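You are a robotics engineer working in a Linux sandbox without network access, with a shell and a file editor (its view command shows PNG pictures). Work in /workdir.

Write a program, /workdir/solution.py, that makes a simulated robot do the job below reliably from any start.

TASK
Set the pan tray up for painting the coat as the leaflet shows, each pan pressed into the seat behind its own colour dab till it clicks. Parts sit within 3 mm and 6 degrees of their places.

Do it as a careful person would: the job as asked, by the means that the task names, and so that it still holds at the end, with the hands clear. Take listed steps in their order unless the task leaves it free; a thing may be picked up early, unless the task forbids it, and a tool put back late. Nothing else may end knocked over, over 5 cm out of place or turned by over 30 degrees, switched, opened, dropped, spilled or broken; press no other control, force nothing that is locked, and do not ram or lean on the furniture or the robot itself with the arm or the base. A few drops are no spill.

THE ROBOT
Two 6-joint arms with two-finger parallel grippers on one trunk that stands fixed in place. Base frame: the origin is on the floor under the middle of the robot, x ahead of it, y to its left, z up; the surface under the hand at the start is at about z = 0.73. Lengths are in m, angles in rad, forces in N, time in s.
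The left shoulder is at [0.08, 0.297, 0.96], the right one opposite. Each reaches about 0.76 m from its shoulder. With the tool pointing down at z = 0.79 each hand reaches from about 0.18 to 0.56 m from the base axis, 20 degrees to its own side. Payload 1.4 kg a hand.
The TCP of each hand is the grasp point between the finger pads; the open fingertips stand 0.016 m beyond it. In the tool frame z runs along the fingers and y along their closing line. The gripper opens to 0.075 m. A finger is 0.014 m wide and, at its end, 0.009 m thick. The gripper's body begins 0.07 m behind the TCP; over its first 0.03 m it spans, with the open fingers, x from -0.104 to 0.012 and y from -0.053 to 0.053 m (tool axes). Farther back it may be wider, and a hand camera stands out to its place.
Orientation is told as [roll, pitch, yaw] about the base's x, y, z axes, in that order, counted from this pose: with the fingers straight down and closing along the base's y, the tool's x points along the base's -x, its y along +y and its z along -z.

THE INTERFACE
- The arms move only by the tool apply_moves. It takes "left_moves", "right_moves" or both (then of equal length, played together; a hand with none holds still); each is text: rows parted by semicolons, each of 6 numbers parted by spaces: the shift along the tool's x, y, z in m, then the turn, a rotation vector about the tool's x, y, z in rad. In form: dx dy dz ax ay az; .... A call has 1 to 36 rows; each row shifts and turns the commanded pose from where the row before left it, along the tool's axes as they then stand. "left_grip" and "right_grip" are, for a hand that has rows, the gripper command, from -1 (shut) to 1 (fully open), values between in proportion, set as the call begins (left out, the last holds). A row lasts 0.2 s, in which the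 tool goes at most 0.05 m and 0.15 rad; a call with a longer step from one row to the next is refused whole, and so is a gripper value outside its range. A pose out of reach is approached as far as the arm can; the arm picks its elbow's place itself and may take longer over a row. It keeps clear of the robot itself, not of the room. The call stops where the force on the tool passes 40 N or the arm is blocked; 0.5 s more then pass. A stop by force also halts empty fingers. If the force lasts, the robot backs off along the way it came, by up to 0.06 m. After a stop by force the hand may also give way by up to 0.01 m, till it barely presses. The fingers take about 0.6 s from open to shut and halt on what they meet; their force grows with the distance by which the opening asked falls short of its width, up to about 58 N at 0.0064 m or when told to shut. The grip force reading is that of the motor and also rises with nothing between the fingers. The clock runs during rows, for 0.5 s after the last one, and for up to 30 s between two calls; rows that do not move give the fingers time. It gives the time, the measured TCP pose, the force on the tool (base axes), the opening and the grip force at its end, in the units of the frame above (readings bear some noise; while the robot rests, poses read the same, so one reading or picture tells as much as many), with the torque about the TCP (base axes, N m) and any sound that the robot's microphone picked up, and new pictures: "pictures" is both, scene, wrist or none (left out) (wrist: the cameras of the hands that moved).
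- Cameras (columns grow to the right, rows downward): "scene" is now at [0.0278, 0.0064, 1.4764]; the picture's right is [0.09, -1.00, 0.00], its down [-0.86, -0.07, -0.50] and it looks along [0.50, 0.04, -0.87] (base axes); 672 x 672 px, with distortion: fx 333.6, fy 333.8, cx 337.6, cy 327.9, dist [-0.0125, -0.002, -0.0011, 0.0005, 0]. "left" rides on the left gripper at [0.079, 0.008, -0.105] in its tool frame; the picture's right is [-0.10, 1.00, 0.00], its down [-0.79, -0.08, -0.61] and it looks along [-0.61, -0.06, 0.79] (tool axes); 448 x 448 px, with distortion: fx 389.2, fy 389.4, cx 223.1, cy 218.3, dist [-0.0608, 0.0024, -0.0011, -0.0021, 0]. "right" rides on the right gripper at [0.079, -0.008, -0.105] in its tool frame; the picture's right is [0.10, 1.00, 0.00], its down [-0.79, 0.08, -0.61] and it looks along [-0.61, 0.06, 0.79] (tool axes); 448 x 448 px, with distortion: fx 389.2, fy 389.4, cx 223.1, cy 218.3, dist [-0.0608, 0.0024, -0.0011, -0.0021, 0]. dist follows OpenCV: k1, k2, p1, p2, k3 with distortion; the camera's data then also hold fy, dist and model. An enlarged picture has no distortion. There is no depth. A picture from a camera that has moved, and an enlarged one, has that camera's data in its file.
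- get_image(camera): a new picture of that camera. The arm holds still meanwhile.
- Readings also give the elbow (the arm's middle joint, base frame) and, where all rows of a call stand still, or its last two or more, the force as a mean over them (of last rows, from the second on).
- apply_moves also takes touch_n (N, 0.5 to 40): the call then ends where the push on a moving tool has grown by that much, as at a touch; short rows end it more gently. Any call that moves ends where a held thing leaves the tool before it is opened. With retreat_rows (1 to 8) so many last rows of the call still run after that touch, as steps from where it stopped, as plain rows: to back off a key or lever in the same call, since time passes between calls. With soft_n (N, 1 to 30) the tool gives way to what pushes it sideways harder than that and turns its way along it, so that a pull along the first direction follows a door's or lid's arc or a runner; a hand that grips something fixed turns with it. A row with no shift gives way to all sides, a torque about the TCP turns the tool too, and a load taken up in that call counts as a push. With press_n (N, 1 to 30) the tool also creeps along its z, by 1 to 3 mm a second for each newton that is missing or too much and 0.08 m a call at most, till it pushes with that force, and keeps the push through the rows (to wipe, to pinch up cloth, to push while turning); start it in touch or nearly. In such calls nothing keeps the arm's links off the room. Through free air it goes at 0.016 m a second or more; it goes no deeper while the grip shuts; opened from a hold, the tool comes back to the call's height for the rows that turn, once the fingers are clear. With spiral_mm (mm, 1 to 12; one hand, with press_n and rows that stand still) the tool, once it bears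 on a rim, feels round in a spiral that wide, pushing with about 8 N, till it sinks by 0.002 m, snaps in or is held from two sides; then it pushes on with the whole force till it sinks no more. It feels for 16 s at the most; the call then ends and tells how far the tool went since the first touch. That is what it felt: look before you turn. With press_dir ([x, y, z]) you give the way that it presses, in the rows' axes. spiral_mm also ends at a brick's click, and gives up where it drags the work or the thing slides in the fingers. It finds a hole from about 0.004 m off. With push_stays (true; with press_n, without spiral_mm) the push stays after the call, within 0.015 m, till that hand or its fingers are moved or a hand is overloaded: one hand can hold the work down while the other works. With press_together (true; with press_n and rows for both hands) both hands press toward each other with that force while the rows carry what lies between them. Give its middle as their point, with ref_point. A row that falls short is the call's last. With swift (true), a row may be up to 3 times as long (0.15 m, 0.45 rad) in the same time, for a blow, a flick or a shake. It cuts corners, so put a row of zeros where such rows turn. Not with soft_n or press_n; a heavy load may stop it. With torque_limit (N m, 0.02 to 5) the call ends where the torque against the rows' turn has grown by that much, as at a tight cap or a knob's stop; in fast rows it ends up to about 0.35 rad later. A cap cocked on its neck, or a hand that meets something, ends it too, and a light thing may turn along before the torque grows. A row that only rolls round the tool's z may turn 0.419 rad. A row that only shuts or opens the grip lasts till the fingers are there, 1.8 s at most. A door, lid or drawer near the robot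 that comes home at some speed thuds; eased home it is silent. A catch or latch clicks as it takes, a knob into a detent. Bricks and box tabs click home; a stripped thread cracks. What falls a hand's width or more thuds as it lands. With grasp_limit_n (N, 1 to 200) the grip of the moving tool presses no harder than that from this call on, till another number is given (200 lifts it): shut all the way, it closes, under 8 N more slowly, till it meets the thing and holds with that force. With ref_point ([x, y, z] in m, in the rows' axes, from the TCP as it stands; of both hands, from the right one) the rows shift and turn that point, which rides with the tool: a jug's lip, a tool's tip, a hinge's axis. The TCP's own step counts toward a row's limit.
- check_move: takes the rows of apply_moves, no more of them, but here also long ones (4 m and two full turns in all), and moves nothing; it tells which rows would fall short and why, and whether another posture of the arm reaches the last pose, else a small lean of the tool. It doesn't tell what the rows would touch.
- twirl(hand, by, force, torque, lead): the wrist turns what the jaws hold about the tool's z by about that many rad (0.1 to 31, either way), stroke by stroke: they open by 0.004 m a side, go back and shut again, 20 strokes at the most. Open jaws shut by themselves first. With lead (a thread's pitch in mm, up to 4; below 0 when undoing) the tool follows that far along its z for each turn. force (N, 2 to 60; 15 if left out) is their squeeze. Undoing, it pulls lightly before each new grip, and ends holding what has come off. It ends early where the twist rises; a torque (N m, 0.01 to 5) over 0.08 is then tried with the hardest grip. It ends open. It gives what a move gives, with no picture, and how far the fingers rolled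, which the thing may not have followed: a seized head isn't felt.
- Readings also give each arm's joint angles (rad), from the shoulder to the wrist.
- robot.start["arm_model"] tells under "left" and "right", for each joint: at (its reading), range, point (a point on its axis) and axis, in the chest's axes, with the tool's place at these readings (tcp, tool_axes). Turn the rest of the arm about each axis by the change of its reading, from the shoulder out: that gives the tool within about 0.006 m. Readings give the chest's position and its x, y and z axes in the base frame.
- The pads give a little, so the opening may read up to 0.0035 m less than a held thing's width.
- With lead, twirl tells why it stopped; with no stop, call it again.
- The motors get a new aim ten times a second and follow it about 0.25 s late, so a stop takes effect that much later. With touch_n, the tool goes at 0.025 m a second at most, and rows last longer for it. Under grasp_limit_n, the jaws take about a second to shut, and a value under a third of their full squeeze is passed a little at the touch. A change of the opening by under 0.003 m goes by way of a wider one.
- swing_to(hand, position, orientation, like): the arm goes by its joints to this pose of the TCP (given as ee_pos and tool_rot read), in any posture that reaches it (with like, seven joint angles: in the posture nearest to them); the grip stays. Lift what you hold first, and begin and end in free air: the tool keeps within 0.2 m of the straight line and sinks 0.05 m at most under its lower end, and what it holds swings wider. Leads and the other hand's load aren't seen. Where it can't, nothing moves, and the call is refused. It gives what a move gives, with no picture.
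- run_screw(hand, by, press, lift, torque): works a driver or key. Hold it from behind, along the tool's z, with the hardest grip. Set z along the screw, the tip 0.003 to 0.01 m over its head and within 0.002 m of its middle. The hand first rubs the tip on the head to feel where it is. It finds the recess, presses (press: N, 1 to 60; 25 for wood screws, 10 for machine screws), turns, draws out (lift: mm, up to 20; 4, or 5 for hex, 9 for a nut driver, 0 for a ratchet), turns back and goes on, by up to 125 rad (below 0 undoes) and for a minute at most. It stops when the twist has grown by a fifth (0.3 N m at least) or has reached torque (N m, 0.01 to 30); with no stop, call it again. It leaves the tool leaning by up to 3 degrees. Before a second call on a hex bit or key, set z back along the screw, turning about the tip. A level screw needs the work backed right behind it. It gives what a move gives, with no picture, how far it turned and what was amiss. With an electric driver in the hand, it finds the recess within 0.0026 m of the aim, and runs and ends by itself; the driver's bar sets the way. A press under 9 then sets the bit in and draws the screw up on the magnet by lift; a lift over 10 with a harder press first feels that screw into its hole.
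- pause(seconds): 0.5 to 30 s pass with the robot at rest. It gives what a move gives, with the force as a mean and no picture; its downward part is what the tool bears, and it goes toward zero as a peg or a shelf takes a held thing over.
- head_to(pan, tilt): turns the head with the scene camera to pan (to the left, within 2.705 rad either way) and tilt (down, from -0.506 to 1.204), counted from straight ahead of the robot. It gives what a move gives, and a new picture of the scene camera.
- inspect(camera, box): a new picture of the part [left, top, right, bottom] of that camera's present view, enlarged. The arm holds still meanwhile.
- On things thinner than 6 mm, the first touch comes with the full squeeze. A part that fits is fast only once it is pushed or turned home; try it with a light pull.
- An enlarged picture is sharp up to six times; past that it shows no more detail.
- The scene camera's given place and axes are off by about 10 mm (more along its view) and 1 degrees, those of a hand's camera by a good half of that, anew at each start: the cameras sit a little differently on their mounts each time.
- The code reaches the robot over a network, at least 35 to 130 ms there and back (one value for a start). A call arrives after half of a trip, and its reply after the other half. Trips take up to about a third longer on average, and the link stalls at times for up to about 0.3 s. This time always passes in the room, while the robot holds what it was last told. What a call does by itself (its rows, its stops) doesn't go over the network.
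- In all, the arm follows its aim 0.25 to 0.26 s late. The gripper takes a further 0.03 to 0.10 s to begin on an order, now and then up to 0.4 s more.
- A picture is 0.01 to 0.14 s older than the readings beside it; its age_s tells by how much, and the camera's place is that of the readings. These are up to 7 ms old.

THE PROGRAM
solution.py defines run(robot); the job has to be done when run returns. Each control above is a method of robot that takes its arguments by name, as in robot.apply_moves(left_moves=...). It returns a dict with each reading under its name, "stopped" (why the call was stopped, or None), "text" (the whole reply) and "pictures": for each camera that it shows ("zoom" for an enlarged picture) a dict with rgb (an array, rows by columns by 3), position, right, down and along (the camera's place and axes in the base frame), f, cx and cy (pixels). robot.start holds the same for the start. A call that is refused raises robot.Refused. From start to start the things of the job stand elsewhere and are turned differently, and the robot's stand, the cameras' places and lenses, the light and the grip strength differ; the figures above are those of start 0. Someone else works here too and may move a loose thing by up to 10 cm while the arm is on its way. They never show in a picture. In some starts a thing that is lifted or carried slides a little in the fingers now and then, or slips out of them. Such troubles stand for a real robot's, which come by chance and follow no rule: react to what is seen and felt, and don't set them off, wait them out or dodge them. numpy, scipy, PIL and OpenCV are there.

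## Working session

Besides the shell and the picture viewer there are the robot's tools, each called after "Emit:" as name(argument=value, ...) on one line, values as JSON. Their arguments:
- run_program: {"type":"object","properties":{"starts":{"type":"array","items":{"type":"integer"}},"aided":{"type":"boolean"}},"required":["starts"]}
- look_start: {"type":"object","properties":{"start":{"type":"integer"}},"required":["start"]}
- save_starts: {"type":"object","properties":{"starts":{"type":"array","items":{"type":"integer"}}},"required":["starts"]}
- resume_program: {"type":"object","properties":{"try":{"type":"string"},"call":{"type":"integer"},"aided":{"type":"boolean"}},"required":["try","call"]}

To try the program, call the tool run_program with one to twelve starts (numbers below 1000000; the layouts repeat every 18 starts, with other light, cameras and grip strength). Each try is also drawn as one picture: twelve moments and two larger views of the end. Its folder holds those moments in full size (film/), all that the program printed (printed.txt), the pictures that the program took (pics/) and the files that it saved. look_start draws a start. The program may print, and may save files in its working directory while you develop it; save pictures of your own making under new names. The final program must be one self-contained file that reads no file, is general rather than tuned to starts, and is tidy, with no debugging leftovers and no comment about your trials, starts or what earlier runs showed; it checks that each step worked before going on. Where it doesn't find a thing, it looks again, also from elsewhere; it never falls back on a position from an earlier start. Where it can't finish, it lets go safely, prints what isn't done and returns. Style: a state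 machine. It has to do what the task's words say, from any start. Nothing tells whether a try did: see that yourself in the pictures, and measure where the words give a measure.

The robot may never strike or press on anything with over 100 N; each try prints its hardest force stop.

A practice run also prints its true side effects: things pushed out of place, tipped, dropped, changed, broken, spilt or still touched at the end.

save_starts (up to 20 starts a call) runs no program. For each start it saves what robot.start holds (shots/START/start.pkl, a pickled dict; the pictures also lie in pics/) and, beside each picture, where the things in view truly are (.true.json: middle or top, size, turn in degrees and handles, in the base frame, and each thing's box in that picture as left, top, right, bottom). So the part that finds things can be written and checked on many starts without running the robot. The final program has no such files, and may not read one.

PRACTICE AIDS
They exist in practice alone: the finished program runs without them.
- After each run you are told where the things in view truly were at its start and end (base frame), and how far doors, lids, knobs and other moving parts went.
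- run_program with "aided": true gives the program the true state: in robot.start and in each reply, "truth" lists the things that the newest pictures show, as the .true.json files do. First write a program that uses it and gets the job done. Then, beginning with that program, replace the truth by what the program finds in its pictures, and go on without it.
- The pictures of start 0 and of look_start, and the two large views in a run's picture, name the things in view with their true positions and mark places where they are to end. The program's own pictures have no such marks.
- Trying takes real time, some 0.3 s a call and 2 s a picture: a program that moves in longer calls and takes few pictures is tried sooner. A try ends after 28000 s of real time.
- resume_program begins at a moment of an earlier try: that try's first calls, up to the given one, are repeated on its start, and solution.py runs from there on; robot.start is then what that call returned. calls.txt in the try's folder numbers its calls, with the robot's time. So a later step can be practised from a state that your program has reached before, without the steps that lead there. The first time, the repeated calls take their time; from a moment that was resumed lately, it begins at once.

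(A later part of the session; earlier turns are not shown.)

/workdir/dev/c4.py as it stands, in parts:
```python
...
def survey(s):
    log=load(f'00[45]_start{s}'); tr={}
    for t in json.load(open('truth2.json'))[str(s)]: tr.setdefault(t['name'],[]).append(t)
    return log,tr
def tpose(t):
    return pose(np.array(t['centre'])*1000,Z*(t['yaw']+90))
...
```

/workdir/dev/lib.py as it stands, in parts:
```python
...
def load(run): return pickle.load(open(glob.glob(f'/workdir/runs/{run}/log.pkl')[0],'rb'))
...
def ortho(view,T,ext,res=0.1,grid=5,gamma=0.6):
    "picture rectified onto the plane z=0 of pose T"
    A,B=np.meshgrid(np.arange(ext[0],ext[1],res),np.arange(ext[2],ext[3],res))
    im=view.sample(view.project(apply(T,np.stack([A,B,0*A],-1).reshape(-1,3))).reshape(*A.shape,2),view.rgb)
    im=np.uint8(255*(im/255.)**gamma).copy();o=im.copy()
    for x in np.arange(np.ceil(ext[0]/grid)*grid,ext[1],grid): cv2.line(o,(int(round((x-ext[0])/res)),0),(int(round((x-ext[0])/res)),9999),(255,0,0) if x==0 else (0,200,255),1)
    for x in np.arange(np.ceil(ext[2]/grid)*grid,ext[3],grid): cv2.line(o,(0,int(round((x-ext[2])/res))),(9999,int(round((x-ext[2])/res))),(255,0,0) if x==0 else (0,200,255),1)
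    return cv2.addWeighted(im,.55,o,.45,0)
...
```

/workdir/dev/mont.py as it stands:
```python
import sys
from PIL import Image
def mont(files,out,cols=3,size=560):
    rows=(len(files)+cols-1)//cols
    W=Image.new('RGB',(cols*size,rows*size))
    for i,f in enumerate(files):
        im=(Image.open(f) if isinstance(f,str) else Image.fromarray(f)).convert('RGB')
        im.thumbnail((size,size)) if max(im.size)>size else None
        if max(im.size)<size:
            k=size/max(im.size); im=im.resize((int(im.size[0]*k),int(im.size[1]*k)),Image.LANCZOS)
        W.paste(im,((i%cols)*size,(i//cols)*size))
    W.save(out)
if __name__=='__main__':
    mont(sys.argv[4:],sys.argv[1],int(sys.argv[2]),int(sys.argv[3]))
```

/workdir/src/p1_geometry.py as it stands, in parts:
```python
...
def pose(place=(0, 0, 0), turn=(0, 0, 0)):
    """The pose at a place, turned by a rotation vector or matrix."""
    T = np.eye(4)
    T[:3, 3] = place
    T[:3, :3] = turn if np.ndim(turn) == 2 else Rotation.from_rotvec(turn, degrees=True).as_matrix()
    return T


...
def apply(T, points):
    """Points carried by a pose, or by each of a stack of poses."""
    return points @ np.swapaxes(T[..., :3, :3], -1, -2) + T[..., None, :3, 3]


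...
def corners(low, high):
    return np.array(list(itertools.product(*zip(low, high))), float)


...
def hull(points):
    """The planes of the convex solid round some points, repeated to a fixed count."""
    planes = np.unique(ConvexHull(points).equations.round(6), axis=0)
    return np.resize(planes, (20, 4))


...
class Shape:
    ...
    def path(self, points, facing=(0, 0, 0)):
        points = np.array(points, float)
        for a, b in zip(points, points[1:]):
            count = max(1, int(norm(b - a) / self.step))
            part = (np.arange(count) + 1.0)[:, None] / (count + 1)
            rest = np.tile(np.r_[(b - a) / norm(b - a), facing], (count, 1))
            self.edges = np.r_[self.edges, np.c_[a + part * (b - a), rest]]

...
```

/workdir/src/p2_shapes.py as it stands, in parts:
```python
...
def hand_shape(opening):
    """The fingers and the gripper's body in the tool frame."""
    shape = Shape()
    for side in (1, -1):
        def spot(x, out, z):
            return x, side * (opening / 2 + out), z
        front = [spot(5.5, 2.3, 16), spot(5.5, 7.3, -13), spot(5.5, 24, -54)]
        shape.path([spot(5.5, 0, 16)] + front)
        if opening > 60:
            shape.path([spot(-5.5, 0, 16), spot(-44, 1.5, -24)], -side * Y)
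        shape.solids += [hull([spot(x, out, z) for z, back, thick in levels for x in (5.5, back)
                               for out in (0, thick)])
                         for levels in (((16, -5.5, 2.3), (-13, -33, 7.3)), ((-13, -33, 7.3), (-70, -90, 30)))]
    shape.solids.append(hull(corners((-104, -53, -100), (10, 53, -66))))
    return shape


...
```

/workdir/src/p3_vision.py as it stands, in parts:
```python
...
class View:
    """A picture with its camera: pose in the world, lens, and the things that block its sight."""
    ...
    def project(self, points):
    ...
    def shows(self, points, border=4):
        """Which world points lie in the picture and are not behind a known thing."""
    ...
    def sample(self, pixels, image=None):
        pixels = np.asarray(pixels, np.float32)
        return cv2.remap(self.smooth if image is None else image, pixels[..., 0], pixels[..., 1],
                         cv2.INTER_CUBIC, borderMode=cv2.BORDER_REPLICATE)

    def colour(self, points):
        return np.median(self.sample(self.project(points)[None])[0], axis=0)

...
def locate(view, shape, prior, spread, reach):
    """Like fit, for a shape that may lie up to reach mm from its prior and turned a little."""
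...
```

View /tmp/b.png

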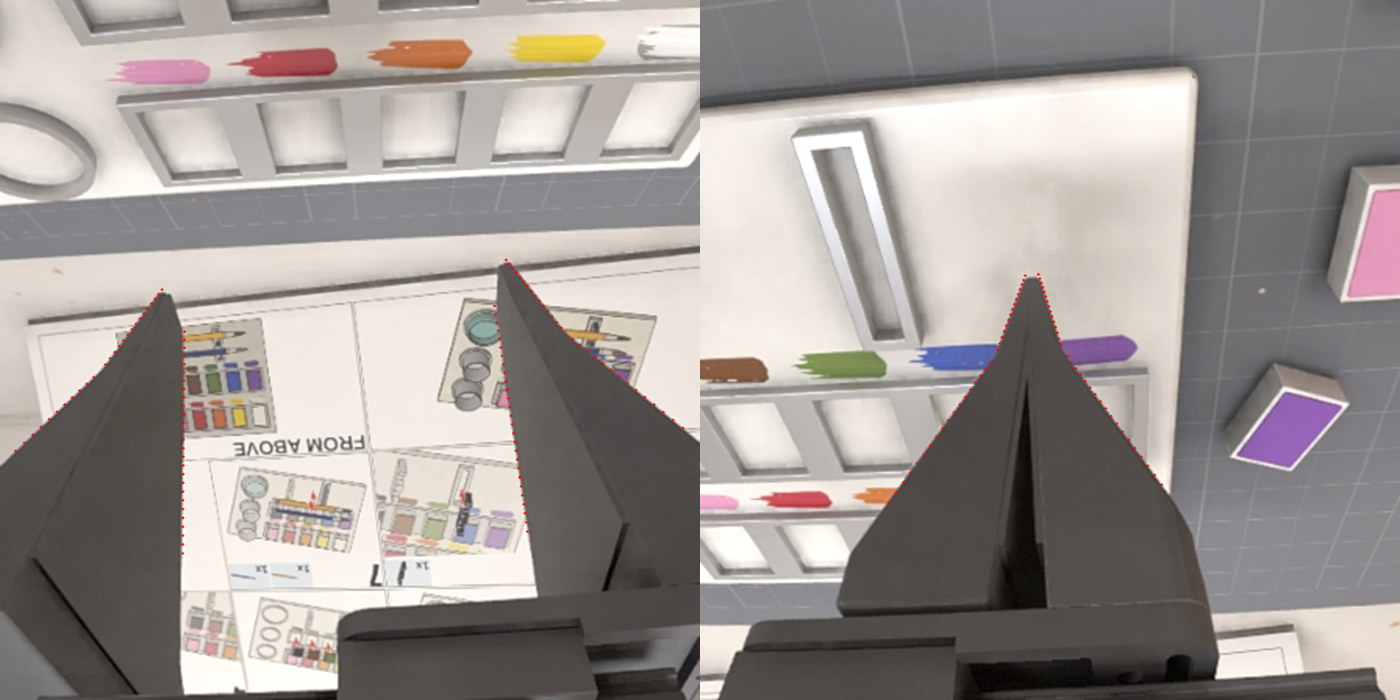

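```bash
cd /workdir/src; python3 - <<'E'
s=open('p2_shapes.py').read()
a=s.index("        front = [spot(5.5");b=s.index("    shape.solids.append(hull(corners((-104")
s=s[:a]+'''        shape.path([spot(8.2, 1.67, 11.2), spot(8.4, 6.18, -15.1), spot(8.6, 22.57, -54.9)])
        if opening > 60:
            shape.path([spot(-2.8, -1.46, 11.2), spot(-41.1, 0.95, -28.9)])
        levels = [[spot(x, out, z) for x in (8.5, back) for out in (inner, outer)] for z, back, inner, outer
                  in ((15, -3, -1, 1.5), (-15, -28, 0, 6.2), (-70, -80, 0, 29))]
        shape.solids += [hull(levels[0] + levels[1]), hull(levels[1] + levels[2])]
'''+s[b:]
open('p2_shapes.py','w').write(s)
E
cd ../dev; cat e4.py; python3 - <<'E'
import pickle
r=pickle.load(open('../runs/007_start12/res.pkl','rb'))
print(type(r),len(r)); 
for x in (list(r.items()) if isinstance(r,dict) else r)[:3]: print(x)
E
cat ../runs/007_start12/printed.txt | head -70 | cut -c1-200
```

```text
import re
def run(robot):
    b=Bot(robot)
    t0=time.time()
    b.go('left',[0.22,0.45,0.98],toolR(),'park')
    b.go('right',[0.36,-0.25,0.90],toolR(),'park')
    p0,Ra=b.pose('right');res=[]
    for y in (-0.42,-0.3,-0.15,0.0):
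      for z in (0.76,0.80,0.85):
        for yaw in (-90,-45,0,45,90,135):
          for lean in (-20,0,15,30):
            R=toolR(yaw,lean);mid=np.array([0.42,y,z]);end=np.array([0.14,y,z])
            t=b.robot.check_move(right_moves=';'.join(b.rows(p0,Ra,mid,R,n=4)+b.rows(mid,R,end,R,n=28)))['text']
            res.append((y,z,yaw,lean,t))
    for y in (-0.3,0.0):
        for yaw,lean in ((0,0),(0,30),(0,50),(90,0)):
            R=toolR(yaw,lean);mid=np.array([0.40,y,0.77]);
            for x0 in (0.40,0.48,0.56,0.64,0.72):
                a=np.array([x0,y,0.77]);end=a+[0.08,0,0]
                t=b.robot.check_move(right_moves=';'.join(b.rows(p0,Ra,a,R,n=4)+b.rows(a,R,end,R,n=32)))['text']
                if 'every' not in t: print(y,yaw,lean,x0,t[:400]);break
    print('real',time.time()-t0)
    pickle.dump(res,open('res.pkl','wb'))
<class 'list'> 288
(-0.42, 0.76, -90, -20, "right hand would fall short: row 24, 25, 26, 27, 28, 29, 30, 31, 32 (row 24: the arm would meet the robot's body; short by 0.009 m and 0.0 rad; no clear posture reaches the last pose from here; it does with the tool turned by [0.262, 0.0, 0.0] rad about the base axes)")
(-0.42, 0.76, -90, 0, "right hand would fall short: row 24, 25, 26, 27, 28, 29, 30, 31, 32 (row 24: the arm would meet the robot's body; short by 0.01 m and 0.0 rad; no clear posture reaches the last pose from here)")
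(-0.42, 0.76, -90, 15, "right hand would fall short: row 24, 25, 26, 27, 28, 29, 30, 31, 32 (row 24: the arm would meet the robot's body; short by 0.01 m and 0.0 rad; no clear posture reaches the last pose from here)")
1 park t=2.0 left [0.2189 0.4519 0.9806] err [-1.1  1.9  0.6] [ 0.5  0.9 -0.4] F=[1.6, -1.3, -1.0] w=0.075 st=None
2 park t=4.5 right [ 0.3616 -0.2508  0.9009] err [ 1.6 -0.8  0.9] [-0.  -0.2 -0.5] F=[-1.3, -0.2, 0.0] w=0.0749 st=None
-0.3 0 0 0.48 right hand would fall short: row 34 (row 34: the arm can't take that pose from this posture; short by 0.004 m and 0.0 rad; no clear posture reaches the last pose from here; it does with 
-0.3 0 30 0.64 right hand would fall short: row 21, 22, 23, 24, 25, 26, 27, 28, 29, 30, 31, 32, 33, 34, 35, 36 (row 21: the arm is stretched; short by 0.005 m and 0.0 rad; no clear posture reaches the
-0.3 0 50 0.72 right hand would fall short: row 19, 20, 21, 22, 23, 24, 25, 26, 27, 28, 29, 30, 31, 32, 33, 34, 35, 36 (row 19: the arm is stretched; short by 0.004 m and 0.0 rad; no clear posture rea
-0.3 90 0 0.56 right hand would fall short: row 19, 20, 21, 22, 23, 24, 25, 26, 27, 28, 29, 30, 31, 32, 33, 34, 35, 36 (row 19: the arm can't take that pose from this posture; short by 0.004 m and 0.0
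0.0 0 0 0.4 right hand would fall short: row 30, 31, 32, 33, 34, 35, 36 (row 30: the arm can't take that pose from this posture; short by 0.004 m and 0.0 rad; no clear posture reaches the last pose fr
0.0 0 30 0.56 right hand would fall short: row 17, 18, 19, 20, 21, 22, 23, 24, 25, 26, 27, 28, 29, 30, 31, 32, 33, 34, 35, 36 (row 17: the arm is stretched; short by 0.004 m and 0.0 rad; no clear post
0.0 0 50 0.64 right hand would fall short: row 17, 18, 19, 20, 21, 22, 23, 24, 25, 26, 27, 28, 29, 30, 31, 32, 33, 34, 35, 36 (row 17: the arm is stretched; short by 0.004 m and 0.0 rad; no clear post
0.0 90 0 0.4 right hand would fall short: row 35, 36 (row 35: the arm can't take that pose from this posture; short by 0.004 m and 0.0 rad; no clear posture reaches the last pose from here; it does wi
real 113.02792358398438
```

```bash
cd /workdir/dev; python3 - <<'E'
import pickle,re
r=pickle.load(open('../runs/007_start12/res.pkl','rb'))
D={}
for y,z,yaw,lean,t in r:
    m=re.search(r'\(row (\d+): ([^;]*)',t)
    D[y,z,yaw,lean]='  -  ' if not m else f"{420-10*(int(m[1])-5):4d}{'b' if 'body' in m[2] else 'p'}"
print(' '*12+'|'.join(f'   yaw {w:4d} l-20,0,15,30' [:20].ljust(20) for w in (-90,-45,0,45,90,135)))
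for y in (-0.42,-0.3,-0.15,0.0):
  for z in (0.76,0.80,0.85):
    print(f'{y:5.2f} {z:4.2f} ','|'.join(''.join(D[y,z,w,l] for l in (-20,0,15,30)) for w in (-90,-45,0,45,90,135)))
E
cat > c7.py <<'E'
from lib import *
# plate front edge from two cameras: scene, and a wrist picture that shows it
log=load('005_start12');v=View(log[3][2]['pictures']['zoom'])
for z in (840,860,880,893):
    xs=np.arange(120,260);P=np.c_[xs,0*xs+250,0*xs+z].astype(float);c=v.sample(v.project(P)[None])[0].mean(1)
    print(z,xs[np.argmax(np.diff(c))])
E
python3 c7.py
```

```text
               yaw  -90 l-20,0,1|   yaw  -45 l-20,0,1|   yaw    0 l-20,0,1|   yaw   45 l-20,0,1|   yaw   90 l-20,0,1|   yaw  135 l-20,0,1
-0.42 0.76   230b 230b 230b 230b| 150b 190b 270b 290b| 160b 180b 300b 320b| 210b 220b 230b 240b| 230b 230b 300p 410p| 430p 430p 430p 430p
-0.42 0.80   230b 230b 230b 230b| 150b 150b 210b 290b| 180b 180b 190b 320b| 210b 220b 230b 240b| 230b 230b 300p 410p| 430p 430p 430p 430p
-0.42 0.85   220b 210b 220b 220b| 150b 180b 220b 220b| 180b 180b 180b 180b| 210b 210b 210b 220b| 230b 220b 290p 410p| 430p 430p 430p 430p
-0.30 0.76   230b 230b 230b 230b| 210b 220b 270b 290b| 160b 210b 300b 320b| 210b 220b 260b 270b| 230b 230b 230b 230b| 430p 430p 430p 430p
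-0.30 0.80   230b 230b 230b 230b| 210b 220b 230b 290b| 180b 220b 240b 320b| 210b 220b 230b 270b| 230b 230b 230b 230b| 430p 430p 430p 430p
-0.30 0.85   230b 220b 220b 220b| 210b 210b 210b 220b| 190b 230b 260b 260b| 210b 210b 210b 220b| 230b 220b 220b 220b| 430p 430p 430p 430p
-0.15 0.76   230b 250p 350p 430p| 210b 220b 280b 290b| 170b 180b 300b 320b| 210b 220b 260b 270b| 230b 230b 230b 230b| 290b 280b 270b 430p
-0.15 0.80   230b 250p 350p 430p| 210b 220b 230b 290b| 180b 180b 190b 320b| 210b 220b 230b 270b| 230b 230b 230b 230b| 290b 280b 260b 430p
-0.15 0.85   230b 250p 350p 430p| 210b 210b 210b 220b| 430p 180b 180b 180b| 430p 210b 210b 220b| 230b 220b 220b 220b| 270b 230b 220b 430p
 0.00 0.76   430p 430p 430p 430p| 210b 220b 280b 290b| 430p 180b 300b 320b| 430p 220b 260b 280b| 430p 240b 240b 240b| 290b 280b 270b 260b
 0.00 0.80   430p 430p 430p 430p| 210b 220b 230b 290b| 430p 180b 200b 320b| 440p 220b 230b 280b| 430p 240b 230b 230b| 290b 280b 260b 240b
 0.00 0.85   430p 430p 430p 430p| 210b 210b 220b 220b| 430p 180b 180b 190b| 440p 210b 220b 220b| 430p 220b 220b 230b| 280b 230b 230b 220b
840 172
860 187
880 149
893 147
```

```bash
cd /workdir/dev; cat > c8.py <<'E'
from c4 import *
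C={};cams={}
for s in range(18):
    log,tr=survey(s)
    TR=pose(np.r_[np.array(tr['pan tray'][0]['centre'][:2])*1000,738])
    vs=[View(log[i][2]['pictures']['zoom']) for i in (3,4)]
    T,sup,sd=locate(vs[0],TRAY,TR,(20,20,15,1.5,1.5,1.5),40)
    T,sup,sd=fit(vs,TRAY,T,(20,20,15,1.5,1.5,1.5),TR)
    for v in vs: v.camera=TR@inv(T)@v.camera
    M,ms,msd=fit(vs,MAT,TR@pose((-10,0,0)),(10,10,10,1,1,1));cams[s]=vs[0].camera
    if s%3==0: print(s,round(sup,2),'mat',gap(TR,M))
    def col(P,T):
        P=apply(T,np.array(P,float));v=max(vs,key=lambda v:v.shows(P).sum());G=apply(TR,np.array([(x,y,0) for x in range(-160,160,20) for y in range(-340,340,20) if abs(y)>140 or abs(x)>105],float))
        mat=v.colour(G[v.shows(G)]);C.setdefault('matraw',[]).append(mat)
        return np.log(v.colour(P)/mat)
    for n,ts in tr.items():
        for t in ts:
            T=tpose(t)
            if n.endswith(' pan'): C.setdefault(n,[]).append(col(corners((-6,-4,7),(6,4,7)),T));C.setdefault('panside',[]).append(col([(-17,0,0),(-17,3,0)],T))
            elif 'sable' in n: C.setdefault(n,[]).append(col(BRUSH.skin,pose(T[:3,3],Z*90)))
            elif 'rest' in n: C.setdefault(n,[]).append(col(REST.skin,T))
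            elif 'dish' in n: C.setdefault(n,[]).append(col(DISH.skin,T))
            elif 'dipper' in n: C.setdefault(n,[]).append(col(DIPPER.skin,T))
    for k,(x,y) in enumerate(SEATS): C.setdefault(f'dab{k}',[]).append(col([(x-27.5+a,y+b,PLATE) for a in (-1,0,1) for b in (-3,0,3,6)],TR))
    C.setdefault('table',[]).append(col([(0,-420,-8),(50,-420,-8),(100,-400,-8)],TR));C.setdefault('plate',[]).append(col([(-60,100,11),(-60,10,11),(-70,90,11)],TR))
for n,c in C.items():
    c=np.array(c);m=c.mean(1);ch=c-m[:,None]
    print(f'{n:22s} light {m.mean():5.2f} [{m.min():5.2f} {m.max():5.2f}] chroma',ch.mean(0),ch.std(0))
pickle.dump(cams,open('cams.pkl','wb'))
E
python3 c8.py
```

```text
0 0.95 mat [-8.85 -0.36 -2.82  0.02 -0.02 -0.01]
3 0.96 mat [-9.34 -0.21 -1.86  0.03  0.04  0.01]
6 0.96 mat [-9.47 -0.2  -1.74  0.04 -0.01  0.02]
9 0.96 mat [-11.5   -0.12  -0.94  -0.11  -0.44  -0.06]
12 0.91 mat [-9.58 -0.4  -2.35 -0.1   0.02 -0.07]
15 0.95 mat [-8.75 -0.26 -2.61  0.1   0.02  0.06]
steel dipper           light -0.31 [-0.75  0.44] chroma [ 0.04  0.01 -0.05] [0.03 0.01 0.03]
matraw                 light 98.28 [85.78 114.55] chroma [ 1.5  -2.11  0.61] [4.24 0.85 4.67]
mixing dish            light  0.06 [-0.11  0.51] chroma [-0.15  0.1   0.05] [0.03 0.02 0.02]
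black brush rest       light -0.79 [-1.28 -0.23] chroma [ 0.03  0.   -0.04] [0.02 0.01 0.03]
blue sable brush       light -0.29 [-0.37 -0.19] chroma [-0.3  -0.14  0.44] [0.02 0.01 0.02]
yellow sable brush     light  0.16 [ 0.10  0.31] chroma [ 0.75  0.42 -1.17] [0.05 0.04 0.09]
olive green pan        light -0.16 [-0.24 -0.06] chroma [ 0.13  0.34 -0.47] [0.01 0.01 0.02]
panside                light  0.07 [-1.08  0.93] chroma [ 0.08  0.02 -0.1 ] [0.11 0.04 0.12]
ultramarine blue pan   light -0.05 [-0.11  0.04] chroma [-0.45 -0.14  0.59] [0.02 0.   0.02]
lemon yellow pan       light  0.36 [ 0.22  0.50] chroma [ 0.53  0.41 -0.94] [0.07 0.05 0.11]
crimson red pan        light -0.34 [-0.41 -0.22] chroma [ 0.94 -0.57 -0.37] [0.03 0.02 0.01]
chestnut orange pan    light -0.12 [-0.19  0.06] chroma [ 0.88  0.11 -1.  ] [0.04 0.03 0.07]
rose pink pan          light  0.63 [ 0.58  0.71] chroma [ 0.25 -0.23 -0.01] [0.02 0.01 0.01]
white pan              light  0.89 [ 0.80  0.93] chroma [ 0.01  0.03 -0.04] [0.02 0.01 0.02]
black pan              light -0.86 [-0.95 -0.70] chroma [ 0.04 -0.   -0.04] [0.01 0.01 0.01]
violet pan             light  0.16 [ 0.11  0.24] chroma [ 0.09 -0.45  0.36] [0.01 0.01 0.01]
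umber brown pan        light -0.42 [-0.48 -0.38] chroma [ 0.5  -0.01 -0.5 ] [0.01 0.01 0.02]
dab0                   light  0.91 [ 0.80  0.95] chroma [-0.    0.02 -0.02] [0.03 0.01 0.03]
dab1                   light  0.31 [ 0.24  0.41] chroma [ 0.58  0.46 -1.04] [0.06 0.04 0.1 ]
dab2                   light  0.01 [-0.03  0.08] chroma [ 0.8   0.09 -0.89] [0.04 0.02 0.06]
dab3                   light -0.17 [-0.22 -0.10] chroma [ 0.84 -0.49 -0.35] [0.04 0.03 0.01]
dab4                   light  0.63 [ 0.60  0.68] chroma [ 0.24 -0.23 -0.  ] [0.01 0.01 0.01]
dab5                   light  0.17 [ 0.12  0.28] chroma [ 0.08 -0.43  0.35] [0.01 0.02 0.01]
dab6                   light  0.02 [-0.03  0.16] chroma [-0.43 -0.15  0.59] [0.02 0.01 0.02]
dab7                   light -0.02 [-0.10  0.13] chroma [ 0.11  0.32 -0.42] [0.02 0.02 0.04]
dab8                   light -0.30 [-0.39 -0.07] chroma [ 0.39 -0.03 -0.36] [0.04 0.01 0.05]
dab9                   light -0.67 [-0.82 -0.31] chroma [ 0.04 -0.01 -0.04] [0.02 0.01 0.02]
table                  light  0.59 [ 0.54  0.65] chroma [ 0.07  0.02 -0.09] [0. 0. 0.]
plate                  light  0.88 [ 0.80  0.94] chroma [ 0.02  0.03 -0.04] [0.02 0.01 0.02]
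```

```bash
cd /workdir/dev; cat > c9.py <<'E'
from c4 import *
cams=pickle.load(open('cams.pkl','rb'))
ims=[]
for s in (12,5,1,15):
    log,tr=survey(s);TR=pose(np.r_[np.array(tr['pan tray'][0]['centre'][:2])*1000,730])
    vs=[View(log[i][2]['pictures']['zoom'],cams[s]) for i in (3,4)]
    F=TR@pose(turn=np.array([[0,-1,0],[-1,0,0],[0,0,-1.]]))
    a=ortho(vs[0],F,(-500,0,-400,250),1,50,1);b=ortho(vs[1],F,(0,500,-400,250),1,50,1)
    ims.append(np.hstack([a,b]))
cv2.imwrite('/tmp/a.png',cv2.resize(np.vstack([np.hstack(ims[:2]),np.hstack(ims[2:])]),None,fx=.85,fy=.85,interpolation=cv2.INTER_AREA)[...,::-1])
E
python3 c9.py
```

```text
(no output)
```

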